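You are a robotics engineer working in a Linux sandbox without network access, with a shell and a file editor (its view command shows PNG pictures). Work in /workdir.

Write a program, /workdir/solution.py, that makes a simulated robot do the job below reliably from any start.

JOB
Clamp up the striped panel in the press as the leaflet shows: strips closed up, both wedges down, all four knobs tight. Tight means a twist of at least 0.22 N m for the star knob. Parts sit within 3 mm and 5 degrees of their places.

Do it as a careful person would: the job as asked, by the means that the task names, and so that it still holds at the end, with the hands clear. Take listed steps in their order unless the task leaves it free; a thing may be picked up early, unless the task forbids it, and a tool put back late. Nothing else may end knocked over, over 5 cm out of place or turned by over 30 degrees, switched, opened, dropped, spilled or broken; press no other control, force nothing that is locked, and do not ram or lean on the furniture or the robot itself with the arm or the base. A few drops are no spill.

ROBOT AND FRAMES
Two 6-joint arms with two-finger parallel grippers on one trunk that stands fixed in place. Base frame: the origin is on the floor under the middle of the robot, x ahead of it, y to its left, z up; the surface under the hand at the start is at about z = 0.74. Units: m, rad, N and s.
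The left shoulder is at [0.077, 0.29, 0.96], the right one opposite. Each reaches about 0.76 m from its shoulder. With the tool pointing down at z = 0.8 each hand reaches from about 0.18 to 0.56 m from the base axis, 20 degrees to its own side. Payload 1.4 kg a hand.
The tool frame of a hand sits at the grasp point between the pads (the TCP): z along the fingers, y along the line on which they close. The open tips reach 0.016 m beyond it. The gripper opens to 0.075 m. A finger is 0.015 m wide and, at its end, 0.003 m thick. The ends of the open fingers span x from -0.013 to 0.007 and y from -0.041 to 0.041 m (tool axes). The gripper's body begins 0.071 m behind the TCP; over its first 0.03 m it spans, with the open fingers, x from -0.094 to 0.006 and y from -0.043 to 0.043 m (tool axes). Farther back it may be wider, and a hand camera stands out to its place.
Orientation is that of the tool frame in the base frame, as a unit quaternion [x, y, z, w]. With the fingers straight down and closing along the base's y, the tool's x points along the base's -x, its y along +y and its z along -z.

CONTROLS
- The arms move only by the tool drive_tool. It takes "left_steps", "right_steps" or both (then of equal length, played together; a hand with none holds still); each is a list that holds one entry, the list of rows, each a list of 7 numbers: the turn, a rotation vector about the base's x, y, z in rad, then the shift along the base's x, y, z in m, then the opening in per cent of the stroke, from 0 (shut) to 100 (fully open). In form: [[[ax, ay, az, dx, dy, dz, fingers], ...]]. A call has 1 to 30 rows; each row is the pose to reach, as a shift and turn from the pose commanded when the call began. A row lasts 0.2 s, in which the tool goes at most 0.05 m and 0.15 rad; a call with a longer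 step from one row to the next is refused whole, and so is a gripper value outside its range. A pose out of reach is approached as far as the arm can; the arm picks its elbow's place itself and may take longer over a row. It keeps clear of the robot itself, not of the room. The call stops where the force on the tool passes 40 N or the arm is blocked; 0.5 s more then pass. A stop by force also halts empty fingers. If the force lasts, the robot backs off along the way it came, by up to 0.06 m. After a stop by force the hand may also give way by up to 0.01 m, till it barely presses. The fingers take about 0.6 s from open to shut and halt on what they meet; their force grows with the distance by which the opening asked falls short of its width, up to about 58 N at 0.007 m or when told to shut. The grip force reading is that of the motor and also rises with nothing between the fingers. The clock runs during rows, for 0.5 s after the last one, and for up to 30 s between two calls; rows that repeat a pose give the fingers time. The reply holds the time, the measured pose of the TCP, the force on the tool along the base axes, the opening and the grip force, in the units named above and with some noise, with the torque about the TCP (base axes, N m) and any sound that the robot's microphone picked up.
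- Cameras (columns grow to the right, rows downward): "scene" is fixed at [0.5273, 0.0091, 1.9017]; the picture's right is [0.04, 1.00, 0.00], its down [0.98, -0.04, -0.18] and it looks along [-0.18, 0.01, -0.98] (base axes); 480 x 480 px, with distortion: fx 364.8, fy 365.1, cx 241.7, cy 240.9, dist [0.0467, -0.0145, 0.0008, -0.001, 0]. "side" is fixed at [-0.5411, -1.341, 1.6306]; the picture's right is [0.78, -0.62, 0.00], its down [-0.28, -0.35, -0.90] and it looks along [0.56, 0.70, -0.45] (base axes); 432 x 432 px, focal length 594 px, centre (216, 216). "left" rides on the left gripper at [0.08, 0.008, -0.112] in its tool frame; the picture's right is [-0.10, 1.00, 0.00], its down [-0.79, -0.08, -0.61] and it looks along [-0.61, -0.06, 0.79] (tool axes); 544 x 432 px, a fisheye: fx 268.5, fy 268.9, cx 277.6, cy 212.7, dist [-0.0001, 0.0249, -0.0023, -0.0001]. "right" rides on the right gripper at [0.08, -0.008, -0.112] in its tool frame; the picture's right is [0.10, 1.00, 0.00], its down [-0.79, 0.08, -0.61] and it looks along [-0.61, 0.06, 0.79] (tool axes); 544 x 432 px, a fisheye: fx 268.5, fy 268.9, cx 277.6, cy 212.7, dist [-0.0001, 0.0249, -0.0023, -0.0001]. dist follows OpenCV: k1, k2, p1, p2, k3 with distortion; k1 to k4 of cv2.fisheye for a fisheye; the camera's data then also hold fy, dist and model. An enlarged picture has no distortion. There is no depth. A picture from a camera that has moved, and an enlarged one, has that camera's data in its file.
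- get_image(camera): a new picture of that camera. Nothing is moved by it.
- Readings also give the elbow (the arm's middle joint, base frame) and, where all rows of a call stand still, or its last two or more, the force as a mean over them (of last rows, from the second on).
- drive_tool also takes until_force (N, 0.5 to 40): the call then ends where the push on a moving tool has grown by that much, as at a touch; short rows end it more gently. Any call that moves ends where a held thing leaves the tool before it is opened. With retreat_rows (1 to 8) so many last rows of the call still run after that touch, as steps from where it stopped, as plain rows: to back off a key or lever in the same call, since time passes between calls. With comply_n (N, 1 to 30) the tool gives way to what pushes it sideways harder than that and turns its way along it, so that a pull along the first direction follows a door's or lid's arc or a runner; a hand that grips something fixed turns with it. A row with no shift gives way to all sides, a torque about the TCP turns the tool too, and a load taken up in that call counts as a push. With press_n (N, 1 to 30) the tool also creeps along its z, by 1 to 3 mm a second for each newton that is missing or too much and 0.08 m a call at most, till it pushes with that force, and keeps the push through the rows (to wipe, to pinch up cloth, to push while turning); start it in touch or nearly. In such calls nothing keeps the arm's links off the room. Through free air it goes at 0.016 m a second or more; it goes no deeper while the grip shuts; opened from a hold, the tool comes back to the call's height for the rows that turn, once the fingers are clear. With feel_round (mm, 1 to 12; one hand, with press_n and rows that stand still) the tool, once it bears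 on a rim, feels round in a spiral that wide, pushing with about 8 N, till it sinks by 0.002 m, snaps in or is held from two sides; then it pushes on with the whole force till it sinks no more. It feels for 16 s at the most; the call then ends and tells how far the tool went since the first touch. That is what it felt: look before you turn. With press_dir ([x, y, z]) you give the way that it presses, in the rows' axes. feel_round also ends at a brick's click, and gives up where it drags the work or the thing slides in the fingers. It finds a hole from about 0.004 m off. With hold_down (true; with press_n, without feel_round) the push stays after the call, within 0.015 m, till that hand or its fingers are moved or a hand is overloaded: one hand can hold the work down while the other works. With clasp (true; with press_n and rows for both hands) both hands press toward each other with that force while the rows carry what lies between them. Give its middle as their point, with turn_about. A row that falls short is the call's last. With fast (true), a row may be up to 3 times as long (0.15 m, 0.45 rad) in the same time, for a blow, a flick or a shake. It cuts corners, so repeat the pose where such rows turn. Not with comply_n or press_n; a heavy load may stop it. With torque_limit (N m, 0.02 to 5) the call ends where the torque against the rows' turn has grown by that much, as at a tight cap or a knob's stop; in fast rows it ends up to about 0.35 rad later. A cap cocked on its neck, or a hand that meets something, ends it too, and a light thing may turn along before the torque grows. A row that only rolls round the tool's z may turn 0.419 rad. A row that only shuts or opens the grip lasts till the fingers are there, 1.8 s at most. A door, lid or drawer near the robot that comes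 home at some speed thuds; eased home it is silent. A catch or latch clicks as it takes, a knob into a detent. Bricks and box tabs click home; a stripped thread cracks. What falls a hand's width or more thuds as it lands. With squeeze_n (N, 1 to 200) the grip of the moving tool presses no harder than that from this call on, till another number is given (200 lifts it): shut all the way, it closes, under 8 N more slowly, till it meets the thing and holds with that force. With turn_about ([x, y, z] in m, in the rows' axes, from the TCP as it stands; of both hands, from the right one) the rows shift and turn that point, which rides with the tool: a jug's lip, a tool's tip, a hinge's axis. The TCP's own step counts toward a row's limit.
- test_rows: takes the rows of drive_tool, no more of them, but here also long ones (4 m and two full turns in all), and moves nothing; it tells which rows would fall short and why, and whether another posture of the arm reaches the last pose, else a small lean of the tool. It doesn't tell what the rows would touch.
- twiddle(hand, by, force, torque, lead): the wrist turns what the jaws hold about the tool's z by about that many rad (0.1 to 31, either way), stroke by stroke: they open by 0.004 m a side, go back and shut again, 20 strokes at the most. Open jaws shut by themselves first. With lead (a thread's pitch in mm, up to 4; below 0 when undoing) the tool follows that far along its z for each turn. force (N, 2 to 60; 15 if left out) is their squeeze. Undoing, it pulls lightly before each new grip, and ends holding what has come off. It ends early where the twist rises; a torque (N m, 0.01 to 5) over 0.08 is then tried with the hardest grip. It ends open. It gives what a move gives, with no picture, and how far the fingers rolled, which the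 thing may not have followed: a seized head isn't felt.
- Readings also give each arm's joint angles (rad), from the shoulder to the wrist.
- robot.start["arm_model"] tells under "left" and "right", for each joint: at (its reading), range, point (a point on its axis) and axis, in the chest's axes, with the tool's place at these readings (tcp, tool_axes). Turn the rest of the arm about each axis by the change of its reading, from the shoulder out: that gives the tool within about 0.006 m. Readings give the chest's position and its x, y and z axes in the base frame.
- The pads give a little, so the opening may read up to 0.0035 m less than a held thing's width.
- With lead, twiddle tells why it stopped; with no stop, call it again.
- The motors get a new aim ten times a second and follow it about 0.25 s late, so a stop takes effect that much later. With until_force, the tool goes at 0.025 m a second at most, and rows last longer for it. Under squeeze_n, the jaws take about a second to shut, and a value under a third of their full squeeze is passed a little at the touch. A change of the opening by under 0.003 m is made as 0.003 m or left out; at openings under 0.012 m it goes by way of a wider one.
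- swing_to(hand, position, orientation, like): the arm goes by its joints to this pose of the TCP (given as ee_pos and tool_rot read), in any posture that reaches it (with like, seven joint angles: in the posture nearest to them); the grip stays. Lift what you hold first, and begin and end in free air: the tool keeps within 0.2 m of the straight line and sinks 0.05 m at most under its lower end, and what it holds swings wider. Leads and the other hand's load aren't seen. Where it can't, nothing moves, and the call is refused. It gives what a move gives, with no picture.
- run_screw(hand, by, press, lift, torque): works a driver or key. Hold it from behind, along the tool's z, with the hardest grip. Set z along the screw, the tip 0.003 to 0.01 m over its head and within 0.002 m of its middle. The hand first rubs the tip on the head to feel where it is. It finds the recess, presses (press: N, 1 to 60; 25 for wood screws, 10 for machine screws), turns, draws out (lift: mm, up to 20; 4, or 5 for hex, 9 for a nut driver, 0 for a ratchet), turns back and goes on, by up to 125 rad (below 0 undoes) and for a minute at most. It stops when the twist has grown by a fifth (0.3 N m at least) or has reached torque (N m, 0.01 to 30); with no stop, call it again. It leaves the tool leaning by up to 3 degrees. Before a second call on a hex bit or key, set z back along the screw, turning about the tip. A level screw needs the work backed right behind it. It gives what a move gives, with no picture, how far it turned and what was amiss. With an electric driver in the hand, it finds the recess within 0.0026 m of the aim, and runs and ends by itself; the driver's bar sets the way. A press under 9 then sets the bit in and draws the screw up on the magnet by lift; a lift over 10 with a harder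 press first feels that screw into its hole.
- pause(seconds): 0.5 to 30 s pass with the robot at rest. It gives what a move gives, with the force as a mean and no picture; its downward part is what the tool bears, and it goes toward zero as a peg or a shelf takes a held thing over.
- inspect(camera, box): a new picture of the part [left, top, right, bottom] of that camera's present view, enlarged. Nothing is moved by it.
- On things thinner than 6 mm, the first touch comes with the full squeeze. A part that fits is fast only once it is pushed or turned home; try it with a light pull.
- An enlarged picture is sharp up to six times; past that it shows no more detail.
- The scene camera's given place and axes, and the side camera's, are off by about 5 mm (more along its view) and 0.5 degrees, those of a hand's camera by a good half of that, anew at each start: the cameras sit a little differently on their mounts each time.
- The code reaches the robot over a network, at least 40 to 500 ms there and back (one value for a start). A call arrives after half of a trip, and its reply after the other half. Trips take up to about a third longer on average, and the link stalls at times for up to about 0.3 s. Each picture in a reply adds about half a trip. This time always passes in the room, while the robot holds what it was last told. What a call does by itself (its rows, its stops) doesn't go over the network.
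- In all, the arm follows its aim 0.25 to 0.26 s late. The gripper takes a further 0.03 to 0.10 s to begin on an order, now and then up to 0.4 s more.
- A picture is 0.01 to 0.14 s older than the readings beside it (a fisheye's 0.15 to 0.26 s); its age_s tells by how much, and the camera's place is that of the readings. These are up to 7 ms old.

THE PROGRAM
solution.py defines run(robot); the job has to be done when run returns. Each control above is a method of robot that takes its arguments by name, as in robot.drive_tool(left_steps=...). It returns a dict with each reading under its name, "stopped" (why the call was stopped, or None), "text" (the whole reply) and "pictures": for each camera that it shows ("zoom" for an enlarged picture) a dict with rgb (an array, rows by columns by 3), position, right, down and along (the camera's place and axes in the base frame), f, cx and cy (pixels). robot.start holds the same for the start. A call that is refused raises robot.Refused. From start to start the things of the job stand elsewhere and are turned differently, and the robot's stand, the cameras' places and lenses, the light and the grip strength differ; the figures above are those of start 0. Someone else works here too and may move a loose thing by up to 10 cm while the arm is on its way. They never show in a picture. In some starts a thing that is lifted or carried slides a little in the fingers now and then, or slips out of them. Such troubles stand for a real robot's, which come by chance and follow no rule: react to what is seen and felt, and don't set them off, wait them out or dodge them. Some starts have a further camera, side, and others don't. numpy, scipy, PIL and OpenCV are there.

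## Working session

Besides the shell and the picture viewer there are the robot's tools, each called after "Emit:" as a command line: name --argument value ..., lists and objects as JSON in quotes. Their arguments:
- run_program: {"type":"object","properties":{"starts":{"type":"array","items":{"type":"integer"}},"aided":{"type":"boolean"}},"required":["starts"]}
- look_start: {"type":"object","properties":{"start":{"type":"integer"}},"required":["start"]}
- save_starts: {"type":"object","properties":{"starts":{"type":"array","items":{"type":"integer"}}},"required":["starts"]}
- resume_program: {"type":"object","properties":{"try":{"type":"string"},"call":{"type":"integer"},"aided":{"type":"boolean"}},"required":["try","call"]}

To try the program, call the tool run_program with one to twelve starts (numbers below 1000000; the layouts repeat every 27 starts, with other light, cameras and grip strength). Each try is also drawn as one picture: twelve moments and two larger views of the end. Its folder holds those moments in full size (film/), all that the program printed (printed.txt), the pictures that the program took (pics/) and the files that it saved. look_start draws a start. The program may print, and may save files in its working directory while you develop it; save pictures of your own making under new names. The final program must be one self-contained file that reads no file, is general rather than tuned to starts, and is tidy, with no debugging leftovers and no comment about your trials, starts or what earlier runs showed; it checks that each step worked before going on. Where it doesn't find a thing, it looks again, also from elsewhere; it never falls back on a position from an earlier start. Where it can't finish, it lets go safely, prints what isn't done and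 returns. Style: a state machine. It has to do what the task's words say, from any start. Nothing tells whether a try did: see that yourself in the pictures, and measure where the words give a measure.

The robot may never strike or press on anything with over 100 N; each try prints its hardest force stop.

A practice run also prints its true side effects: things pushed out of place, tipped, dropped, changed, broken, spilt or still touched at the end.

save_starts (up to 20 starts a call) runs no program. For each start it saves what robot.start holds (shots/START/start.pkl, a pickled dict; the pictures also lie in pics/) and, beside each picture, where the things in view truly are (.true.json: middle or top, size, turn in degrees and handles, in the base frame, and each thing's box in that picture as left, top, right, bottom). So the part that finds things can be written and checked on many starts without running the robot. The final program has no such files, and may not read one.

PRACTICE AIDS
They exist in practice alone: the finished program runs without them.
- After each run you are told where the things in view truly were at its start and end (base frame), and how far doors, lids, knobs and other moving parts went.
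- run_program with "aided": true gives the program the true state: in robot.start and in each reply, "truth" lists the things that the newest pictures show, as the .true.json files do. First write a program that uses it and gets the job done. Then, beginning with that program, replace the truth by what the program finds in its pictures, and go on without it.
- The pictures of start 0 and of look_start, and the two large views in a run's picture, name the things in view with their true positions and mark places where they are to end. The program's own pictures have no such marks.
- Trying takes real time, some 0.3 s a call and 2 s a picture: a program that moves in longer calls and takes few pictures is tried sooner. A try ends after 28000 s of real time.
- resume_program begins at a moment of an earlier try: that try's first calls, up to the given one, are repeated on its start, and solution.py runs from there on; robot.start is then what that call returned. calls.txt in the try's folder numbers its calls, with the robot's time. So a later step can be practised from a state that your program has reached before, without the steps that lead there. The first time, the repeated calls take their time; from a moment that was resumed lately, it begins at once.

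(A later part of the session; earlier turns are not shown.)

```bash
cd /workdir; for s in 478 475 470 468 464 462 467; do echo == $s; grep -E '^strip [3456]' runs/088_start$s/notes.txt | sed -E 's/([0-9]\.[0-9])[0-9]+/\1/g; s/  +/ /g; s/\[ /[/g; s/ \]/]/g' | cut -c1-120; done; cat src/e_dev.py; cat tmp/main_dev.py
```

```text
== 478
strip 3 short 12.3 slack [9.6 8.6] [9.2 9.4 9.6]
strip 3 short 9.1 slack [9.7 8.8] [9.3 9.2 9.3]
strip 4 short 9.6 slack [9.6 8.6] [9.0 9.1 9.2 9.2]
strip 4 short 9.2 slack [9.4 8.6] [8.9 8.9 9.1 9.2]
strip 4 short 8.4 slack [8.9 8.5] [8.3 8.4 8.6 8.7]
strip 4 short 8.7 slack [9.0 8.6] [8.9 8.7 8.7 8.8]
strip 5 short 10.8 slack [8.9 7.9] [8.7 8.5 8.7 8.7 8.6]
strip 5 short 10.3 slack [8.0 7.6] [8.5 8.2 8.3 8.2 8.1]
strip 5 short 9.1 slack [7.3 7.4] [8.3 7.9 7.9 7.7 7.6]
strip 5 short 8.8 slack [6.8 7.3] [8.2 7.8 7.7 7.5 7.3]
strip 5 short 7.7 slack [5.7 6.5] [7.4 7.1 6.9 6.6 6.4]
strip 5 short 6.0 slack [5.0 5.2] [5.9 5.8 5.7 5.5 5.4]
strip 5 short 5.1 slack [5.1 5.1] [5.3 5.2 5.2 5.1 5.2]
strip 6 short 5.7 slack [6.9 6.5] [2.8 2.3 2.1 1.6 1.4 1.4]
strip 6 short 4.6 slack [4.3 5.0] [2.9 2.2 1.9 1.5 1.4 1.3]
strip 6 short 2.8 slack [3.5 3.6] [2.7 2.1 2.0 1.6 1.4 1.6]
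strip 6 short 3.6 slack [3.4 3.5] [2.2 1.8 1.6 1.3 1.1 3.2]
== 475
strip 3 short 10.8 slack [9.7 8.9] [6.4 8.9 9.5]
strip 3 short 9.3 slack [9.8 9.4] [6.5 9.0 9.4]
strip 4 short 8.7 slack [9.5 8.7] [6.3 8.2 9.0 9.0]
strip 4 short 7.7 slack [9.2 8.7] [6.4 7.8 8.7 8.8]
strip 4 short 7.3 slack [8.4 8.1] [6.4 7.3 8.1 8.1]
strip 4 short 8.3 slack [8.4 8.2] [6.5 7.5 8.3 8.2]
strip 5 short 10.4 slack [8.7 7.9] [7.1 7.7 8.5 8.2 8.2]
strip 5 short 7.8 slack [8.7 7.8] [7.2 7.7 8.2 8.1 8.1]
strip 5 short 9.5 slack [8.2 7.7] [7.1 7.5 8.1 7.8 7.8]
strip 5 short 6.8 slack [6.9 7.1] [6.9 6.8 7.0 6.8 6.9]
strip 5 short 5.2 slack [5.9 6.3] [5.8 5.6 5.8 5.8 5.9]
strip 5 short 7.0 slack [4.8 5.9] [5.7 5.4 5.4 5.3 5.3]
strip 5 short 5.3 slack [4.8 6.1] [5.6 5.3 5.3 5.2 5.2]
strip 6 short 4.5 slack [5.7 4.2] [4.3 3.9 2.8 2.3 2.0 2.2]
strip 6 short 3.4 slack [4.2 3.8] [3.5 3.2 2.4 2.0 1.7 2.3]
strip 6 short 3.1 slack [2.5 3.1] [3.4 3.0 2.3 1.9 1.7 2.4]
strip 6 short 2.8 slack [2.2 3.1] [2.8 2.5 2.1 1.7 1.5 2.4]
== 470
strip 3 short 12.2 slack [9.9 10.0] [9.7 9.4 9.7]
strip 3 short 9.9 slack [9.8 9.7] [10.0 9.3 9.6]
strip 4 short 8.2 slack [10.0 9.9] [8.5 8.7 8.9 9.5]
strip 4 short 7.7 slack [9.1 9.2] [8.3 8.5 8.7 8.9]
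strip 4 short 7.0 slack [9.1 8.9] [7.9 8.1 8.4 8.7]
strip 4 short 6.5 slack [8.4 8.2] [6.9 7.2 7.5 7.9]
strip 4 short 8.3 slack [8.6 8.4] [8.3 8.1 8.2 8.3]
strip 5 short 10.3 slack [8.9 8.4] [9.0 8.5 8.7 8.2 8.5]
strip 5 short 9.1 slack [8.3 8.2] [8.7 8.2 8.4 8.0 8.1]
strip 5 short 8.6 slack [7.5 8.2] [8.5 8.1 8.2 7.7 7.7]
strip 5 short 9.1 slack [7.4 7.7] [8.5 8. 8.0 7.5 7.4]
strip 5 short 7.7 slack [6.8 6.5] [7.8 7.5 7.3 6.7 6.5]
strip 5 short 7.1 slack [6.2 6.2] [7.2 7. 6.8 6.2 6.0]
strip 5 short 5.4 slack [5.6 5.7] [5.9 5.5 5.6 5.4 5.5]
strip 5 short 5.7 slack [5.7 5.7] [6.0 5.5 5.7 5.2 5.4]
strip 6 short 3.9 slack [4.9 4.6] [4.4 3.9 3.9 3.9 3.9 4.2]
strip 6 short 4.1 slack [5.1 4.3] [4.7 3.9 4.1 4.0 4.0 4.2]
strip 6 short 3.4 slack [4.7 4.1] [3.9 3.3 3.4 3.5 3.6 3.6]
strip 6 short 3.9 slack [4.3 4.0] [4.1 3.3 3.5 3.6 3.7 3.6]
strip 6 short 3.0 slack [4.5 3.9] [3.7 3.2 3.2 3.3 3.4 3.5]
strip 6 short 3.1 slack [3.8 3.4] [3.4 3. 3.2 3.0 3.3 3.1]
strip 6 short 2.7 slack [3.2 3.4] [3.2 2.6 2.8 2.7 3.0 2.8]
strip 6 short 3.3 slack [3.4 3.4] [3.5 2.9 3.1 2.9 3.3 3.]
== 468
strip 3 short 13.2 slack [10.6 10.3] [11. 10.6 10.7]
strip 3 short 10.4 slack [10.7 10.4] [10.7 10.6 10.6]
strip 4 short 10.6 slack [10.7 10.8] [10.6 10.5 10.6 10.6]
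strip 4 short 9.6 slack [10.7 10.8] [10.2 10.1 10.3 10.5]
strip 4 short 8.8 slack [10.0 10.5] [9.4 9.4 9.7 9.9]
strip 4 short 8.2 slack [9.5 9.2] [8.8 8.8 8.9 9.2]
strip 4 short 7.4 slack [9.1 8.2] [7.7 7.8 7.9 8.3]
strip 4 short 6.5 slack [8.0 7.8] [7.0 7.1 7.3 7.6]
strip 4 short 7.9 slack [8.0 7.7] [7.7 7.5 7.6 7.8]
strip 5 short 9.8 slack [7.6 7.5] [7.7 7.4 7.5 7.5 7.6]
strip 5 short 6.4 slack [7.1 7.2] [6.7 6.5 6.7 6.9 7.1]
strip 5 short 8.3 slack [6.5 7.1] [6.7 6.5 6.7 6.8 6.8]
strip 5 short 8.6 slack [6.3 6.3] [6.8 6.4 6.5 6.4 6.3]
strip 5 short 4.6 slack [6.0 5.4] [5.3 5.1 5.2 5.5 5.5]
strip 5 short 5.7 slack [6.1 5.9] [5.6 5.4 5.5 5.6 5.7]
strip 6 short 6.9 slack [5.8 5.5] [4.6 4.0 4.2 4.2 4.2 5.2]
strip 6 short 4.7 slack [5.1 3.5] [4.8 4.1 4.2 4.2 4.1 4.2]
strip 6 short 4.7 slack [5.1 3.5] [4.8 4.0 4.1 4.1 4.1 4.1]
strip 6 short 5.0 slack [5.0 3.4] [4.9 4.0 4.1 4.2 4.1 4.2]
strip 6 short 3.9 slack [4.4 3.3] [4.2 3.8 3.8 3.8 3.8 3.8]
strip 6 short 3.8 slack [4.4 3.1] [4.0 3.6 3.6 3.6 3.7 3.7]
strip 6 short 4.4 slack [3.6 2.9] [4.1 3.4 3.5 3.4 3.4 3.3]
strip 6 short 3.3 slack [3.6 2.9] [3.5 3.2 3.3 3.2 3.3 3.2]
== 464
strip 3 short 13.5 slack [11.1 11.3] [11.5 10.5 11.1]
strip 3 short 11.2 slack [11.2 11.6] [11.6 10.5 11.0]
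strip 4 short 10.3 slack [10.7 10.9] [10.3 10.1 10.8 10.3]
strip 4 short 9.6 slack [10.5 10.4] [9.8 9.7 10.2 9.9]
strip 4 short 8.9 slack [10.3 10.0] [9.1 9.2 9.4 9.6]
strip 4 short 8.2 slack [9.8 8.8] [8.3 8.2 8.3 8.6]
strip 4 short 6.7 slack [8.2 8.5] [7.0 7.1 7.3 7.7]
strip 4 short 8.3 slack [8.4 8.5] [7.9 7.6 8.2 8.0]
strip 5 short 9.9 slack [8.1 8.2] [8.6 8.2 8.7 7.5 8.3]
strip 5 short 6.5 slack [7.8 7.9] [6.7 6.6 6.8 6.7 7.5]
strip 5 short 5.8 slack [7.5 7.2] [5.9 5.8 6.0 6.2 6.8]
strip 5 short 4.9 slack [7.0 6.4] [5.0 5. 5.0 5.4 5.9]
strip 5 short 5.0 slack [6.7 6.1] [5.1 5.1 5.3 5.6 6.0]
strip 5 short 3.9 slack [5.1 5.6] [4.0 3.9 4.0 4.3 5.1]
strip 5 short 5.4 slack [5.7 5.9] [4.6 4.5 5.1 5.0 5.4]
strip 6 short 4.6 slack [4.6 4.1] [4.8 4.2 4.5 4.1 4.5 4.3]
strip 6 short 4.4 slack [4.7 4.2] [4.7 4.1 4.5 3.9 4.5 4.3]
strip 6 short 3.7 slack [4.4 3.9] [4.0 3.5 3.8 3.6 3.8 4.0]
strip 6 short 3.6 slack [4.4 3.9] [4.1 3.6 3.7 3.6 3.8 3.8]
strip 6 short 3.6 slack [4.7 3.4] [3.8 3.4 3.6 3.5 3.8 3.8]
strip 6 short 3.3 slack [4.1 3.9] [3.8 3.3 3.4 3.2 3.6 3.7]
strip 6 short 3.0 slack [3.9 3.7] [3.6 3.0 3.0 2.7 3.2 3.4]
strip 6 short 3.5 slack [3.7 3.2] [3.7 3.0 3.2 2.6 3.6 3.0]
strip 6 short 3.4 slack [3.7 3.4] [3.5 3.1 3.5 2.9 3.8 3.3]
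== 462
strip 3 short 12.8 slack [10.9 9.6] [10.5 10.2 10.4]
strip 3 short 10.2 slack [11.0 9.9] [10.8 10.3 10.3]
strip 4 short 9.9 slack [10.4 9.9] [9.9 9.9 10.1 10.1]
strip 4 short 9.2 slack [9.5 9.5] [9.3 9.2 9.4 9.5]
strip 4 short 9.3 slack [8.7 9.5] [9.2 9.1 9.2 9.2]
strip 4 short 8.5 slack [8.5 9.0] [8.7 8.6 8.8 8.8]
strip 4 short 6.8 slack [8.2 7.9] [7.5 7.5 7.7 7.9]
strip 4 short 8.1 slack [8.3 8.1] [8.2 8. 8.1 8.2]
strip 5 short 10.3 slack [7.9 7.9] [8.1 8.0 8.1 7.9 8.0]
strip 5 short 6.8 slack [7.7 7.6] [7.0 6.9 7.1 7.3 7.5]
strip 5 short 6.6 slack [7.6 7.6] [6.9 6.8 7.0 7.2 7.5]
strip 5 short 6.3 slack [7.5 6.8] [6.5 6.6 6.7 6.9 7.1]
strip 5 short 5.4 slack [7.3 6.7] [5.9 6.0 6.2 6.6 6.8]
strip 5 short 7.6 slack [5.4 6.0] [5.8 5.6 5.8 5.8 5.9]
strip 5 short 5.7 slack [5.5 6.1] [5.9 5.7 5.8 5.7 5.8]
strip 6 short 5.7 slack [5.5 5.5] [4.2 3.6 3.8 3.6 3.6 4.9]
strip 6 short 5.0 slack [5.0 5.3] [4.4 3.8 4.0 3.8 3.7 4.9]
strip 6 short 3.8 slack [4.5 2.7] [3.9 3.7 3.8 3.7 3.6 3.6]
strip 6 short 4.0 slack [4.4 2.7] [3.9 3.6 3.8 3.7 3.6 3.6]
strip 6 short 5.4 slack [4.5 2.6] [3.9 3.3 3.8 3.6 3.6 3.6]
strip 6 short 4.3 slack [4.0 2.6] [4.1 3.5 3.7 3.5 3.6 3.5]
strip 6 short 3.9 slack [3.4 2.4] [3.8 3.3 3.4 3.2 3.3 3.2]
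strip 6 short 2.9 slack [3.7 2.3] [3.2 3.1 3.2 3.0 3.1 3.0]
== 467
strip 3 short 11.6 slack [10.0 9.3] [9.8 9.3 9.4]
strip 3 short 9.6 slack [9.7 9.2] [9.9 9.1 9.3]
strip 4 short 9.0 slack [9.2 9.1] [9.0 9. 9.1 9.2]
strip 4 short 7.7 slack [9.1 8.1] [8.2 8.2 8.3 8.5]
strip 4 short 8.2 slack [8.7 7.8] [8.0 8.0 8.1 8.3]
strip 4 short 8.3 slack [8.8 7.9] [8.5 8.2 8.3 8.4]
strip 5 short 10.4 slack [8.6 7.7] [8.2 8.0 8.1 8.2 8.2]
strip 5 short 10.0 slack [8.5 7.7] [8.3 8.1 8.2 8.2 8.2]
strip 5 short 6.3 slack [7.9 7.5] [7.0 7.0 7.2 7.5 7.6]
strip 5 short 6.4 slack [7.5 7.1] [6.6 6.7 6.8 7.2 7.3]
strip 5 short 5.9 slack [7.3 7.5] [6.4 6.5 6.7 7.0 7.2]
strip 5 short 8.0 slack [5.8 6.3] [6.4 6.2 6.3 6.4 6.3]
strip 5 short 7.3 slack [5.2 6.2] [6.2 6.0 6.0 6.0 5.9]
strip 5 short 5.3 slack [3.8 3.1] [4.8 4.4 4.2 4.0 3.8]
strip 5 short 3.4 slack [3.9 3.1] [3.7 3.5 3.5 3.6 3.5]
strip 6 short 4.1 slack [3.9 3.3] [3.7 3.5 3.5 3.5 3.5 3.6]
strip 6 short 4.0 slack [3.6 3.2] [3.9 3.5 3.5 3.6 3.5 3.5]
strip 6 short 3.4 slack [3.7 3.2] [3.6 3.5 3.5 3.5 3.5 3.5]
class DEV:  #D
    n = 0  #D
    hook = staticmethod(lambda job, state: None)  #D
    @staticmethod  #D
    def show(m):  #D
        import dev, os, pickle  #D
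        DEV.n += 1; note("  pic", DEV.n)  #D
        cv2.imwrite(f"m{DEV.n:03d}.jpg", dev.grid([dev.draw(m, k, 1.5) for k in range(len(m.views))], len(m.views))[..., ::-1], [1, 85])  #D
        os.path.exists("/workdir/tmp/keep.txt") and pickle.dump(m, open(f"m{DEV.n:03d}.pkl", "wb"))  #D
import sys; sys.path.insert(0,'/workdir/frozen'); import core; sys.path.insert(0,'/workdir')
from dev import *
def run(robot):
    f='/workdir/tmp/resume.txt'; DEV.halt=open('/workdir/tmp/halt.txt').read().split(); DEV.report=['DRIVE_WEDGES','SET_BAR','CHECK']
    with suppress(Halt):
        if os.path.exists(f):
            path,*state=open(f).read().split(); os.remove(f); job=restore(robot,path); job.troubles=[]
            job.run(State[state[0]] if state else next(iter(job.steps_left())))
        else: Job(Counted(robot)).run()
```

```bash
cd /workdir; cat src/d_hand.py; sed -n '/^def hand_shape/,/^$/p' src/*.py; cat dev.py | head -80; grep -E '^STATE' runs/088_start478/notes.txt | head -30
```

```text
# ---------------------------------------------------------------- one arm

STROKE = 0.075
MOUNT = {"left": Pose((0.08, 0.008, -0.1117), rot([-0.4961, -0.5473, 1.6017])),
         "right": Pose((0.08, -0.008, -0.1113), rot([-0.5330, -0.4837, 1.4156]))}
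PLAY = np.array([3.2, 1.0, 0.2, 0.6, 1.4, 1.0]) * 1e-3
FRICTION = np.array([4.5, 15.5, 9.0, 9.5, 9.7, 7.7]) * 1e-3
USUAL_LEAD = np.array([-FRICTION, FRICTION]) + [0, -0.0007, -0.0023, 0.0009, 0, 0]
STIFFNESS = np.array([80.0, 80.0, 80.0, 10.0, 10.0, 10.0])
# The elbow's bend below which the arm follows loosely, and how unsure its reach is there.
STRETCHED, SHORTFALL = 0.75, 0.0012
FLEX = np.array([0, 0.83, 0.12, 6.9, 7.8, 0]) * 1e-3
# What the readings leave out: joint offsets, the base's and the tip's twist, a passing twist, the wrist's flex.
ERROR_MEAN = np.r_[0, 3, 3, 22, 0, 0, 6, 0, -2, 0, -15, 0, np.zeros(13)] * 1e-3
PASSING = np.r_[[0.5] * 3, [1.7] * 3] * 1e-3
ERROR_SPREAD = np.r_[np.r_[5, 7, 4, 35, 16, 30, 15, 13, 6, 7, 9, 12, 2.5, 2.5, 2.5, 6, 6, 6] * 1e-3, PASSING, 2.5e-3]

FINGER_OUTLINES = np.array([[[3.8, 0.1, 15.2], [-4.4, 0, 15.0], [-6.7, 0, 14.4], [-19.0, 0, 0.2], [-31.0, 0.7, -13.4]],
                            [[3.8, 0.1, 15.2], [6.5, 1.5, 12.4], [6.4, 2.9, 5.2], [6.7, 6.4, -15.4], [8.8, 11.2, -29.7]]]) * 1e-3
FINGER_SECTIONS = np.array([[-6, 5, 2, 16], [-13, 7, 3, 8], [-33, 7, 6.5, -15], [-80, 10, 26, -68]]) * 1e-3
TRUNK = Shape([box(-0.1, 0.165, -0.436, 0.436, 0.795, 0.857)],
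              solids=[post(SHOULDER_X, s * SHOULDER_Y, 0.06, 0.857, 1.0) for s in (-1, 1)], step=0.01)
# The room that the robot itself keeps free round a hand, whatever its opening.
BULK = Shape([box(-0.095, 0.010, -0.062, 0.062, -0.085, -0.042)], step=0.01, solids=[
    np.r_[box(-0.013, 0.007, -0.047, 0.047, 0.015, 0.016), box(-0.06, 0.01, -0.062, 0.062, -0.043, -0.042)],
    box(-0.085, -0.005, -0.045, 0.045, -0.21, -0.085), box(0.06, 0.103, -0.022, 0.022, -0.133, -0.1)])
_HANDS = {}


class Trouble(Exception):
    """A step did not go as planned."""


def hand_shape(width):
    """The gripper and its camera in the tool's frame, with the fingers' outlines as edges."""
    key = round(width, 4)
    if key not in _HANDS:
        solids = [box(-0.094, 0.010, -0.045, 0.045, -0.105, -0.066), box(-0.085, -0.005, -0.04, 0.04, -0.21, -0.105),
                  box(-0.0105, 0.0105, -0.027, 0.027, -0.023, -0.001) @ rot(0.657 * Y) + [0.08, 0, -0.1115]]
        curves = []
        for s in (-1, 1):
            sections = [[[x, s * (key / 2 + y), z] for x in (x0, x1) for y in (0, thick)] for x0, x1, thick, z in FINGER_SECTIONS]
            solids += [np.array(sections[0] + sections[1] + sections[2]), np.array(sections[2] + sections[3])]
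            for outline in (FINGER_OUTLINES + [0, key / 2, 0]) * [1, s, 1]:
                curves += [line_samples(a, b, 0.001) for a, b in zip(outline, outline[1:])]
        _HANDS[key] = shape = Shape(curves=curves, solids=solids)
        shape.skin = np.r_[shape.corners, shape.P[::5]]
    return _HANDS[key]


def gravity_torque(side, q):
    tool, points, axes = chain(side, q)
    centres = np.r_[(points[1:4] + points[2:5]) / 2, tool([[-0.044, 0, -0.09]])]
    carried = np.array([11.8, 9.8, 4.4, 9.8]) * (np.arange(6)[:, None] <= [1, 2, 3, 5])
    lever = carried @ centres - carried.sum(1)[:, None] * points
    return axes[:, 1] * lever[:, 0] - axes[:, 0] * lever[:, 1]


class Hand:
    """Moves one arm by its joints, and learns from its camera where the readings are wrong."""

    def __init__(self, robot, name):
        self.robot, self.name, self.side = robot, name, SIDE[name]
        self.mount, self.lens = MOUNT[name], View(robot.start["pictures"][name])
        self.rest = Pose((0.08, 0.47 * self.side, 1.0), tool_axes(1.45 * self.side))
        self.errors, self.cov = ERROR_MEAN.copy(), np.diag(ERROR_SPREAD ** 2)
        self.lead = USUAL_LEAD
        self.q = np.delete(robot.start[name + "_joint angles"], 2)
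        self._read(robot.start)
        self.aim, self.looked_at = self.motors.copy(), self.q
        self.opening, self.parked = STROKE, False
        self.held = self.grasp = self.slip = None

    def _read(self, reply):
        q = np.delete(reply[self.name + "_joint angles"], 2)
        told = Pose(reply[self.name + "_ee_pos"], Rotation.from_quat(reply[self.name + "_tool_rot"]).as_matrix())
        weight = np.r_[[5e3] * 3, [1e3] * 3]
        self.motors = q + np.linalg.lstsq(np.r_[jacobian(self.side, q) * weight[:, None], np.eye(6) * 2e3],
                                          np.r_[forward(self.side, q).twist_to(told) * weight, np.zeros(6)], rcond=None)[0]
        self.q = np.clip(self.q, self.motors - PLAY, self.motors + PLAY)
        self.width = reply[self.name + "_grip_width"]
        self.force, self.moment = np.array(reply[self.name + "_ft_force"]), np.array(reply[self.name + "_moment"])

    def _heed(self, reply):
        """Take the readings of a call; after a stop the robot aims at where the arm has got to."""
        self._read(reply)
        if reply["stopped"] or "is now the measured one" in reply["text"]:
            self.aim = self.motors.copy()
            raise Trouble(f"the {self.name} arm stopped: {reply['stopped']}")

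    # ---- where the tool truly is

    def _model(self, errors):
        base = Pose().nudged(errors[6:12], shoulder(self.side))
        return base, Pose.of(errors[12:18] + errors[18:24]), FLEX + np.eye(6)[3] * errors[24]

    def tool_at(self, q, errors=None):
        errors = self.errors if errors is None else errors
        base, tip, flex = self._model(errors)
        return base @ forward(self.side, q + errors[:6] + flex * gravity_torque(self.side, q)) @ tip

    @property
    def tool(self):
        return self.tool_at(self.q)

    def solve(self, pose, room=0.0):
        """The joint readings that bring the tool to this pose, or None."""
        base, tip, flex = self._model(self.errors)
        q = inverse(self.side, base.inv @ pose @ tip.inv)
        if q is not None:
            q = q - self.errors[:6]
            q = q - flex * gravity_torque(self.side, q)
        return q if joint_room(q) >= room else None

    def trunk_gap(self, q, held=None, grasp=None):
        """How near the hand, and what it holds, come to the robot's own trunk."""
        told = forward(self.side, q)
        bodies = [(BULK, told)] + ([(held.shape, told @ grasp)] if held else [])
        return min(gap_between(TRUNK, shape, pose, 0.02) for shape, pose in bodies)

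    def picture(self, zoom=None):
        if zoom is None:
            return View(self.robot.get_image(camera=self.name)["pictures"][self.name])
        return View(self.robot.inspect(camera=self.name, box=zoom)["pictures"]["zoom"])

    def box_round(self, point, size):
        """The part of the camera's view, so many pixels wide, that shows the point."""
        middle = np.clip(self.lens.pixels((self.tool @ self.mount).inv(point)), size / 2, self.lens.size - size / 2)
        return [int(a) for a in (*(middle - size / 2), *(middle + size / 2))]

    def camera_spread(self):
        """The camera's expected pose and the twists by which the errors may move it."""
        keep = np.exp(-np.linalg.norm(self.q - self.looked_at) / 0.4 - 0.1)
        fade = np.r_[np.ones(18), [keep] * 6, 1]
        self.errors, self.looked_at = self.errors * fade, self.q
        self.cov = self.cov * np.outer(fade, fade) + np.diag(np.r_[np.zeros(18), (1 - keep ** 2) * PASSING ** 2, 0])
        joints = chain(self.side, self.q)[1]
        reach = self.tool.R.T @ unit(joints[3] - joints[1]) * SHORTFALL * (STRETCHED / self.q[2]) ** 4
        self.cov[18:21, 18:21] += (1 - keep ** 2) * np.outer(reach, reach)
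        camera = self.tool @ self.mount
        return camera, np.array([camera.twist_to(self.tool_at(self.q, self.errors + 0.01 * e) @ self.mount) / 0.01
                                 for e in np.linalg.cholesky(self.cov).T]).T

    def learn(self, match):
        root, own = np.linalg.cholesky(self.cov), match.own
        n = len(root)
        self.errors = self.errors + root @ match.z[own][:n]
        self.cov = root @ (match.cov[own, own][:n, :n] + 1e-4 * np.eye(n)) @ root.T

    def regain(self, match, landmark):
        """Where a fixed thing in good view fits poorly, doubt what has been learned and match it alone; true if that helps."""
        if landmark.seen < 150 or landmark.agree > 0.65:
            return False
        trusted, self.cov = self.cov, self.cov + np.diag((0.2 * ERROR_SPREAD + np.r_[np.zeros(18), 3 * PASSING, 0]) ** 2)
        items = [Item(item.shape, item.start, rides=item.rides, measured=item is landmark) for item in match.items]
        errors, wide = self.errors, Match(match.views, *self.camera_spread(), items).search()
        note("  REGAIN", landmark.agree, "->", wide.agree, wide.start.twist_to(wide.camera) * 1e3)  #D
        if wide.agree < max(landmark.agree + 0.15, 0.72):
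            self.errors, self.cov = errors, trusted
            return False
        self.learn(wide)
        return True

    def find_fingers(self):
        """Measure the camera's place on its mount from the fingers' outlines."""
        fingers = Item(hand_shape(self.width), Pose(), outline=True)
        match = Match([self.picture([180, 130, 376, 286])], MOUNT[self.name], loose(0.0025, 0.004), [fingers]).search(4, 2400)
        if fingers.agree > 0.6:
            self.mount = match.camera
        note("fingers", fingers.agree)  #D

    # ---- moving

    def settle(self):
        """Wait until the arm stands still."""
        for _ in range(5):
            before = forward(self.side, self.motors)
            self._heed(self.robot.pause(seconds=0.5))
            if np.linalg.norm(forward(self.side, self.motors).p - before.p) < 0.0006:
                return
            note("  still moving", (forward(self.side, self.motors).p - before.p) * 1e3, self.q[2])  #D

    def park(self):
        if not self.parked:
            self.anchor(self.rest)
            self.parked = True

    def anchor(self, told):
        """Swing to a pose of the readings, which also makes the commanded pose known again."""
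        turn, aim = Rotation.from_matrix(told.R).as_quat(), inverse(self.side, told)
        try:
            self._heed(self.robot.swing_to(hand=self.name, position=told.p.tolist(), orientation=turn.tolist(),
                                           like=np.insert(aim, 2, 0).tolist()))
        except self.robot.Refused as refusal:
            self.aim = self.motors.copy()
            raise Trouble(f"the {self.name} arm cannot swing: {refusal}")
        self.aim = aim

    def _drive(self, aims, **options):
        """Command these joint angles, one a row, with more rows wherever a step is too long."""
        poses = [forward(self.side, self.aim)]
        for a, b in zip([self.aim] + aims, aims):
            step = poses[-1].twist_to(forward(self.side, b))
            n = int(max(np.linalg.norm(step[:3]) / 0.043, np.linalg.norm(step[3:]) / 0.13)) + 1
            poses += [forward(self.side, a + (b - a) * (k + 1) / n) for k in range(n)]
        fingers = float(np.clip(100 * self.opening / STROKE, 0, 100))
        self.parked = False
        for first in range(0, len(poses) - 1, 30):
            rows = [np.roll(poses[first].twist_to(pose), 3).tolist() + [fingers] for pose in poses[first + 1:first + 31]]
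            reply = self.robot.drive_tool(**{self.name + "_steps": [rows]}, **options)
            self._heed(reply)
            if "out of reach" in reply["text"]:
                self.anchor(poses[first:first + 31][-1])
        self.aim = aims[-1]
        if self.aim[2] < STRETCHED:
            self.settle()

    def _give(self, q, force):
        """How far the joints' aims must lie ahead for the tool to exert this force and moment."""
        force = np.array(force, float)
        if self.held:
            tool, weight = forward(self.side, q), self.held.weight * Z
            force += np.r_[weight, np.cross(tool.R @ self.grasp(self.held.shape.middle), weight)]
        return jacobian(self.side, q).T @ force / STIFFNESS

    def can_push(self, pose, force):
        q = self.solve(pose)
        if q is None:
            return False
        aim = q + self._give(q, force)
        return joint_room(aim) > -0.02 and self.trunk_gap(aim) > 0.005

    def follow(self, path, force=np.zeros(6), ramp=None, learn=0.25, **options):
        """Run through joint angles, leading each joint by its play and friction, and end exerting the force."""
        last, motors, aims = self.q, self.motors, []
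        lead = np.clip(self.aim - motors - self._give(last, np.zeros(6)), *self.lead)
        for k, q in enumerate(path):
            moves = np.abs(q - last) > 4e-4
            ahead = np.where(moves, q + PLAY * np.sign(q - last), motors)
            lead = np.clip(lead + 5 * (ahead - motors), *self.lead)
            last, motors = np.where(moves, q, last), ahead
            aims.append(motors + lead + self._give(q, force * min((k + 1) / (ramp or len(path)), 1)))
        self._drive(aims, **options)
        note("move", self.name, len(path), "dq", (self.q - path[-1]) * 1e3, "dp", (self.tool.p - self.tool_at(path[-1]).p) * 1e3, "F", self.force, self.moment, "w", self.width)  #D
        change = -learn * np.clip(self.motors - motors, -0.01, 0.01) * (self.lead == lead)
        self.lead = np.clip(self.lead + change, USUAL_LEAD - 0.006, USUAL_LEAD + 0.006)

    def line(self, start, poses, step, turn=0.08):
        """Joint angles along straight lines through the poses, or None if any is out of reach."""
        path = []
        for a, b in zip([start] + list(poses), poses):
            twist = a.twist_to(b)
            n = int(max(np.linalg.norm(twist[:3]) / step, np.linalg.norm(twist[3:]) / turn)) + 1
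            path += [self.solve(a.nudged(twist * (k + 1) / n), -0.04) for k in range(n)]
        return None if any(q is None for q in path) else path

    def move(self, *poses, step=0.008, **options):
        path = self.line(self.tool, poses, step)
        if path is None:
            raise Trouble(f"the {self.name} arm cannot reach")
        self.follow(path, **options)

    def carry_on(self, shift):
        """Go a little farther the way that the tool has just come; the joints keep the lead that they have."""
        path = self.line(self.tool, [self.tool.shifted(shift)], 0.003)
        if path is None:
            raise Trouble(f"the {self.name} arm cannot reach")
        self._drive([self.aim + q - self.q for q in path])

    def arrive(self, pose, last):
        """Go on to the pose, allowing for the miss at the last one; near full stretch the arm follows loosely."""
        for _ in range(2):
            miss = self.tool.p - last.p
            last = pose.shifted(-np.clip(miss, -0.008, 0.008) * np.clip(np.linalg.norm(miss) / 0.002 - 0.6, 0, 0.8))
            self.move(last if self.solve(last, -0.04) is not None else pose, step=0.004)
            if np.linalg.norm(self.tool.p - pose.p) < 0.0025:
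                return

    def set_opening(self, width):
        self.opening = min(width, STROKE)
        self._drive([self.aim])
def hand_shape(width):
    """The gripper and its camera in the tool's frame, with the fingers' outlines as edges."""
    key = round(width, 4)
    if key not in _HANDS:
        solids = [box(-0.094, 0.010, -0.045, 0.045, -0.105, -0.066), box(-0.085, -0.005, -0.04, 0.04, -0.21, -0.105),
                  box(-0.0105, 0.0105, -0.027, 0.027, -0.023, -0.001) @ rot(0.657 * Y) + [0.08, 0, -0.1115]]
        curves = []
        for s in (-1, 1):
            sections = [[[x, s * (key / 2 + y), z] for x in (x0, x1) for y in (0, thick)] for x0, x1, thick, z in FINGER_SECTIONS]
            solids += [np.array(sections[0] + sections[1] + sections[2]), np.array(sections[2] + sections[3])]
            for outline in (FINGER_OUTLINES + [0, key / 2, 0]) * [1, s, 1]:
                curves += [line_samples(a, b, 0.001) for a, b in zip(outline, outline[1:])]
        _HANDS[key] = shape = Shape(curves=curves, solids=solids)
        shape.skin = np.r_[shape.corners, shape.P[::5]]
    return _HANDS[key]

import sys,pickle,time,json; sys.path.insert(0,'/workdir')
from core import *
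from tools_m import *
np.set_printoptions(precision=2,suppress=True,linewidth=190,legacy="1.25")
KIND={'wide ash strip':'wide ash','narrow ash strip':'narrow ash','wide walnut strip':'wide walnut','narrow walnut strip':'narrow walnut','oak clamping bar':'bar','press wedge':'wedge','star knob':'knob'}
def true_things(T):
    out=[]
    for t in T:
        k=KIND.get(t['name'])
        if k: out.append((k,Pose.flat(t['centre'][0],t['centre'][1],t['foot_top_z'][0],np.radians(t['yaw'])+(np.pi/2 if k=='bar' else np.pi/6 if k=='knob' else 0))))
    return out
def draw(m,k=0,scale=2,crop=None):
    v=m.views[k]; im=cv2.resize(v.rgb,None,fx=scale,fy=scale,interpolation=cv2.INTER_CUBIC)
    for item,view,P,T,w in m.groups:
        if view is v:
            for u,w_ in (v.pixels(item.local(P))+.5)*scale-.5:
                if 1<=u<im.shape[1]-1 and 0<=w_<im.shape[0]-1: im[max(int(w_+.5)-1,0):int(w_+.5)+1,int(u+.5)-1:int(u+.5)+1]=(0,255,255) if not item.rides else (255,0,255)
    return im
import os,traceback
class Counted:
    def __init__(s,robot,n=0): s._r,s.n,s.start,s.Refused=robot,n,robot.start,robot.Refused; s.last=robot.start
    def __getattr__(s,k):
        f=getattr(s._r,k)
        def g(**kw):
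            s.n+=1; r=f(**kw)
            if 'clock' in r: s.last=r
            extra=[l for l in r['text'].split('\n') if any(w in l.lower() for w in ('sound','click','thud','crack','heard','stopp','short'))]
            if extra or k in('twiddle',): note('CALL',s.n,k,extra if k!='twiddle' else r['text'][:300])
            return r
        return g
def checkpoint(job,name):
    r=job.robot; job.robot=None
    for h in job.hands: h.robot=None
    pickle.dump((job,r.n,DEV.n),open(f'ck_{name}.pkl','wb')); attach(job,r); note('CHECKPOINT',name,'call',r.n,'clock',r.last.get('clock'))
def attach(job,r):
    job.robot=r
    for h in job.hands: h.robot=r
def restore(robot,path):
    job,n,DEV.n=pickle.load(open('/workdir/runs/'+path,'rb')); attach(job,Counted(robot,n))
    for t in job.things: t.shape=SHAPES[t.kind]
    return job
def start_no(): return int(os.getcwd().split('start')[-1].split('_')[0])
def true_world(job):
    for h in job.hands: h.park()
    T=job.robot.get_image(camera='scene')['truth']; s=start_no()%27; pp=pickle.load(open('/workdir/tmp/presspos.pkl','rb'))[s]
    job.press=Thing('press',Pose.flat(.415+.05*round((pp[0]-.415)/.05),-.07+.05*round((pp[1]+.07)/.05),BENCH))
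    job.things=[job.press]+[Thing(k,p@Pose.flat(0,0,0,np.pi/2) if k=='wedge' else p) for k,p in true_things(T)]
def tell(job,h,kind='star knob',near=None):
    T=job.robot.get_image(camera=h.name)['truth']; near=h.tool.p if near is None else near
    t=min([t for t in T if t['name']==kind],key=lambda t:np.linalg.norm(np.subtract(t['centre'],near)),default=None)
    note('   TRUTH',t and {k:v for k,v in t.items() if k not in('name','size','box')})
def attach(job,r):
    job.robot=job.survey.robot=r
    for h in job.hands: h.robot=r
def checkpoint(job,name):
    r=job.robot; attach(job,None); v,job.survey.views=job.survey.views,[]; p,job.survey.plan=getattr(job.survey,'plan',None),None
    pickle.dump((job,r.n,DEV.n),open(f'ck_{name}.pkl','wb')); attach(job,r); job.survey.views,job.survey.plan=v,p
def restore(robot,path):
    job,n,DEV.n=pickle.load(open(glob.glob('/workdir/runs/'+path)[0],'rb')); attach(job,Counted(robot,n))
    for t in job.things: t.shape=SHAPES.get(t.kind,t.shape)
    return job
import glob
def hook(job,state):
    checkpoint(job,job.robot.n)
    if state is State.RECOVER:
        for h in job.hands:
            if not h.parked: job.robot.get_image(camera=h.name)
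        job.robot.get_image(camera='scene')
DEV.hook=staticmethod(hook)
def rep(job,tag=''):
    T=job.robot.get_image(camera='scene').get('truth',[]); o=job.press.pose.p; o=np.array([.415+.05*round((o[0]-.415)/.05),-.07+.05*round((o[1]+.07)/.05),.74])
    note('TRUTH',tag,' '.join('%s%s'%(t['name'].split()[-1][:2],np.round((t['centre']-o)*1e3).astype(int).tolist()) for t in sorted(T,key=lambda t:(t['name'].split()[-1],-t['centre'][0])) if t['centre'][2]>.77 and abs(t['centre']-o)[:2].max()<.15).replace(', ',','))
class Halt(Exception): pass
def hook(job,state):
    checkpoint(job,job.robot.n)
    if state is State.RECOVER:
        for h in job.hands:
            if not h.parked: job.robot.get_image(camera=h.name)
        job.robot.get_image(camera='scene')
    if state.name in getattr(DEV,'report',()): rep(job)
STATE SURVEY 0 0.0
STATE CALIBRATE 11 3.2
STATE CALIBRATE 23 42.8
STATE LAY_STRIP 38 76.6
STATE CLOSE_STRIP 67 136.2
STATE LAY_STRIP 86 177.7
STATE CLOSE_STRIP 107 228.4
STATE LAY_STRIP 128 272.2
STATE CLOSE_STRIP 146 304.5
STATE LAY_STRIP 157 324.1
STATE CLOSE_STRIP 175 358.0
STATE LAY_STRIP 187 377.9
STATE CLOSE_STRIP 208 422.8
STATE LAY_STRIP 232 466.8
STATE CLOSE_STRIP 252 513.9
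STATE LAY_STRIP 290 575.0
STATE CLOSE_STRIP 309 613.8
STATE SET_WEDGE 328 642.9
STATE SET_WEDGE 401 764.4
STATE DRIVE_WEDGES 449 842.4
STATE SET_BAR 450 842.4
```

```bash
cd /workdir; sed -n '/def search/,/def pick/p' src/f_cell.py | sed -n '20,220p'
```

```text
                        Match(match.views, match.camera, FIXED, [rivals[-1]] + others).search(2, 480)
                        rivals[-1].quality > 0.5 and note("  search", level, round(rest.tilt, 1), rivals[-1].pose.p * 1e3, rivals[-1].seen, rivals[-1].agree, rivals[-1].firm)  #D
            rivals = [item for item in rivals if all(thing.gap(shape, item.pose, 0.01) > 0.003 for thing in known if thing.kind == "leaflet")]
            best = max(rivals, key=lambda item: item.quality * min(item.seen / 40, 1), default=None)
            if best and best.seen > 25 and best.agree > 0.7 and best.quality > 0.55 and self.confirm(Thing(kind, best.pose)):
                return
        raise Trouble(f"a {kind} is not to be found")

    def confirm(self, thing):
        """Count the thing among the known ones, in place of any stranger there, if a second look shows it too."""
        before = self.things
        self.things = [other for other in before if other.kind != "stranger" or not other.holds(thing.pose(thing.shape.skin)).any()] + [thing]
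        try:
            self.sight(thing, 0.003)
        except Trouble:
            self.things = before
        return thing in self.things

    # ---- keeping clear

    @staticmethod
    def bodies(tool, width, held, grasp):
        return [(hand_shape(round(width, 3)), tool)] + ([(held.shape, tool @ grasp)] if held else [])

    def clearance(self, tool, width, held=None, grasp=None, ignore=(), beyond=0.02):
        """The least gap from the hand, and from what it holds, to the bench and the things on it."""
        bodies = self.bodies(tool, width, held, grasp)
        things = [thing for thing in self.lying_about() if thing is not held and thing not in ignore]
        gaps = [thing.gap(shape, pose, beyond) for shape, pose in bodies for thing in things]
        return min([beyond] + gaps + [pose(shape.corners)[:, 2].min() - BENCH for shape, pose in bodies])

    def raised(self, hand, pose, height):
        """The pose lifted by the height, and drawn toward the shoulder if the arm needs that."""
        inward = unit((shoulder(hand.side) - pose.p) * [1, 1, 0])
        for back in (0, 0.1, 0.3, 0.6, 1.0):
            above = pose.shifted(height * (Z + back * inward))
            if hand.solve(above, -0.02) is not None:
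                return above
        return None

    def route(self, hand, goal):
        """Joint angles up, across and down to the goal: well clear of everything, but for its two ends."""
        start, width = hand.tool, hand.width if hand.held else hand.opening

        def gaps(q):
            return self.clearance(hand.tool_at(q), width, hand.held, hand.grasp), hand.trunk_gap(q, hand.held, hand.grasp)

        def safe(q):
            tool = hand.tool_at(q)
            away = min(np.linalg.norm((tool.p - end.p)[:2]) + 0.1 * np.linalg.norm(end.twist_to(tool)[3:]) for end in (start, goal))
            lowest = min(pose(shape.corners)[:, 2].min() for shape, pose in self.bodies(tool, width, hand.held, hand.grasp))
            gap, trunk = gaps(q)
            return gap >= min(0.018, needed + 0.15 * away) and trunk >= needed and lowest - BENCH >= min(0.052, away)

        needed = min(0.012, 0.7 * min(gaps(hand.solve(goal, -0.04))))
        for brush, height in product((0, 0.005), (0, 0.03, 0.06, 0.09, 0.12, 0.16, 0.2, 0.25)):
            least, level = min(0.001, min(gaps(hand.q)) - 0.001) - brush, min(start.p[2], goal.p[2]) + height
            over_start = self.raised(hand, start, max(level - start.p[2], 0))
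            over_goal = self.raised(hand, goal, max(level - goal.p[2], 0.012))
            if over_start is None or over_goal is None:
                continue
            up, down = hand.line(start, [over_start], 0.025), hand.line(over_goal, [goal], 0.012)
            if up is None or down is None:
                continue
            a, b = up[-1], hand.solve(over_goal, -0.04)
            n = int(max(np.abs(b - a).max() / 0.11, np.linalg.norm(over_goal.p - over_start.p) / 0.03)) + 1
            across = [a + (b - a) * k / (2 * n) for k in range(2 * n + 1)]
            if all(map(safe, across)) and all(min(gaps(q)) > least for q in up[1:] + down):
                return up + across[2::2] + down
        note("NO WAY", gaps(hand.q), gaps(hand.solve(goal, -0.04)), hand.q, hand.solve(goal, -0.04), over_start is None, over_goal is None)  #D
        raise Trouble(f"no clear way for the {hand.name} arm")

    def travel(self, hand, goal):
        for other in self.hands:
            if other is not hand:
                self.retire(other)
        if hand.solve(goal, -0.04) is None:
            raise Trouble(f"the {hand.name} arm cannot reach")
        hand.follow(self.route(hand, goal))
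        if np.linalg.norm(hand.tool.p - goal.p) > 0.015:
            note("ANCHOR")  #D
            hand.anchor(forward(hand.side, hand.aim))

    def rise(self, hand, height, **options):
        above = self.raised(hand, hand.tool, height)
        if above is not None and height > 0:
            hand.move(above, **{"step": 0.012, **options})

    def retire(self, hand):
        """Lift the hand clear of everything and park it."""
        if not hand.parked:
            try:
                hand.follow(self.route(hand, hand.tool_at(inverse(hand.side, hand.rest))))
            except Trouble:
                self.rise(hand, BENCH + 0.17 - hand.tool.p[2], step=0.03)
            hand.park()

    # ---- grasping

    def reaches(self, hand, tool):
        """Whether the hand can come straight down to this pose."""
        low = hand.solve(tool, 0.02)
        high = None if low is None else hand.solve(tool.shifted(0.035 * Z), 0.0)
        return high is not None and min(hand.trunk_gap(low), hand.trunk_gap(high)) > 0.004

    def find_hold(self, hand, thing, pose, grip, taking):
        """The handiest way for the hand to take the thing at that pose with this grip, or to leave it there."""
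        fits = LEAVING if not taking else TAKING + BRUSHING if grip.rough else TAKING
        for tilt in TILTS[:7 if grip.rough else 5] if taking and thing.kind not in TOPPLED else (0,):
            tilted = [tool.nudged(np.r_[0.014 * abs(tilt) * Z, tilt * np.cross(tool.R[:, 1], Z)], tool(PAD)) for tool in grip.tools]
            rooms = [joint_room(hand.solve(pose @ tool)) for tool in tilted]
            for k in np.argsort(rooms)[::-1]:
                tool = pose @ tilted[k]
                if rooms[k] > 0.02 and self.reaches(hand, tool):
                    for spare, margin, cost in fits:
                        if all(self.clearance(tool.shifted(h * Z), grip.width + spare, ignore=[thing], beyond=0.004) > margin for h in (0, 0.02)):
                            bend = hand.solve(tool)[2]
                            stretch = max(1.2 - bend, 0) * (2 if taking else 10) + 15 * max(STRETCHED - bend, 0)
                            cost += 40 * abs(tilt) + 12 * max(0.3 - rooms[k], 0) + stretch
                            return Hold(hand, grip, pose, grip.tools[k], tilted[k], grip.width + spare, cost)
        return None

    def best_holds(self, thing, most=12):
        holds = []
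        for grip, hand in product(GRIPS[thing.kind][thing.rest], self.hands):
            if len(holds) == most and grip.cost + 1 > holds[-1].total:
                break
            if hold := self.find_hold(hand, thing, thing.pose, grip, True):
                holds = sorted(holds + [hold], key=lambda hold: hold.total)[:most]
        return holds

    def plan(self, things, goals):
        """The next carry (thing, hold, hold at its end) toward one of the goals: straight there, or to a spot for a new grip."""
        grips = GRIPS[things[0].kind][things[0].rest]
        ends = [end for hand in self.hands for grip in grips if not grip.rough
                and (end := next(filter(None, (self.find_hold(hand, things[0], goal, grip, False) for goal in goals)), None))]

        def best(thing, pose, ends):
            """The cheapest (cost, hold, end) that takes the thing at the pose with the hand and grip of one of the ends."""
            found = (np.inf, None, None)
            for end in sorted(ends, key=lambda end: end.total):
                if end.total < found[0] and (hold := self.find_hold(end.hand, thing, pose, end.grip, True)):
                    found = min(found, (end.total + hold.cost, hold, end), key=lambda e: e[0])
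            return found

        direct = [(best(thing, thing.pose, ends if thing.turn_known or thing.toppled else []), thing) for thing in things]
        (_, hold, end), thing = min(direct, key=lambda e: e[0][0])
        handy = DETOUR + min((other.total for other in ends), default=0)
        if hold and end.total < handy:
            return thing, hold, end
        options = [(hold.cost + 2 * (end.total - DETOUR), 0, thing, hold, end)] if hold else []
        for thing in things:
            holds, found = self.best_holds(thing), 0
            for spot in self.free_spots(thing, thing.rest) if holds else ():
                first = next(((hold, end) for hold in holds if (end := self.find_hold(hold.hand, thing, spot, hold.grip, False))), None)
                onward = best(thing, spot, ends)[0] if first else np.inf
                if onward < np.inf:
                    hold, end = first
                    cost = hold.total + end.cost + 2 * onward + 10 * np.linalg.norm(spot.p - thing.pose.p)
                    options.append((cost, len(options), thing, hold, end))
                    if (found := found + (onward < handy)) == 6:
                        break
        return min(options)[2:] if options else None

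    def free_spots(self, thing, rest):
        """Poses in that rest on the bench: the roomy ones, nearest first, and then tight ones where the thing is now."""
        places = sorted((np.array([x, y, BENCH]) for x in np.arange(0.27, 0.63, 0.05) for y in np.arange(-0.45, 0.46, 0.05)),
                        key=lambda place: np.linalg.norm(place - thing.pose.p) + 0.7 * np.linalg.norm(place - self.press.pose.p))
        yaws = np.arange(0, 2 * np.pi / likeness(thing.kind, rest) - 0.01, np.pi / 4)
        here = Pose.flat(*thing.middle[:2], BENCH, (thing.pose @ thing.rest.inv).yaw)
        shifts = sorted(product(np.arange(-3, 4) * 0.05, np.arange(-4, 5) * 0.012, [0]), key=np.linalg.norm)
        for level, room in [(Pose.flat(*place, yaw), 0.025) for place in places for yaw in yaws] + [(here @ Pose(d), 0.008) for d in shifts]:
            if self.has_room(thing, level @ rest, room):
                yield level @ rest

    def has_room(self, thing, pose, room):
        """Whether the thing would lie on the mat at that pose, at least so far from all else."""
        corners = pose(thing.shape.corners)
        return (depth_in(corners, self.survey.mat).min() > 0.02 and corners[:, 0].min() > 0.2
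                and all(other.gap(thing.shape, pose, abs(room)) >= room for other in self.lying_about() if other is not thing))

    def pick(self, thing, hold):
```

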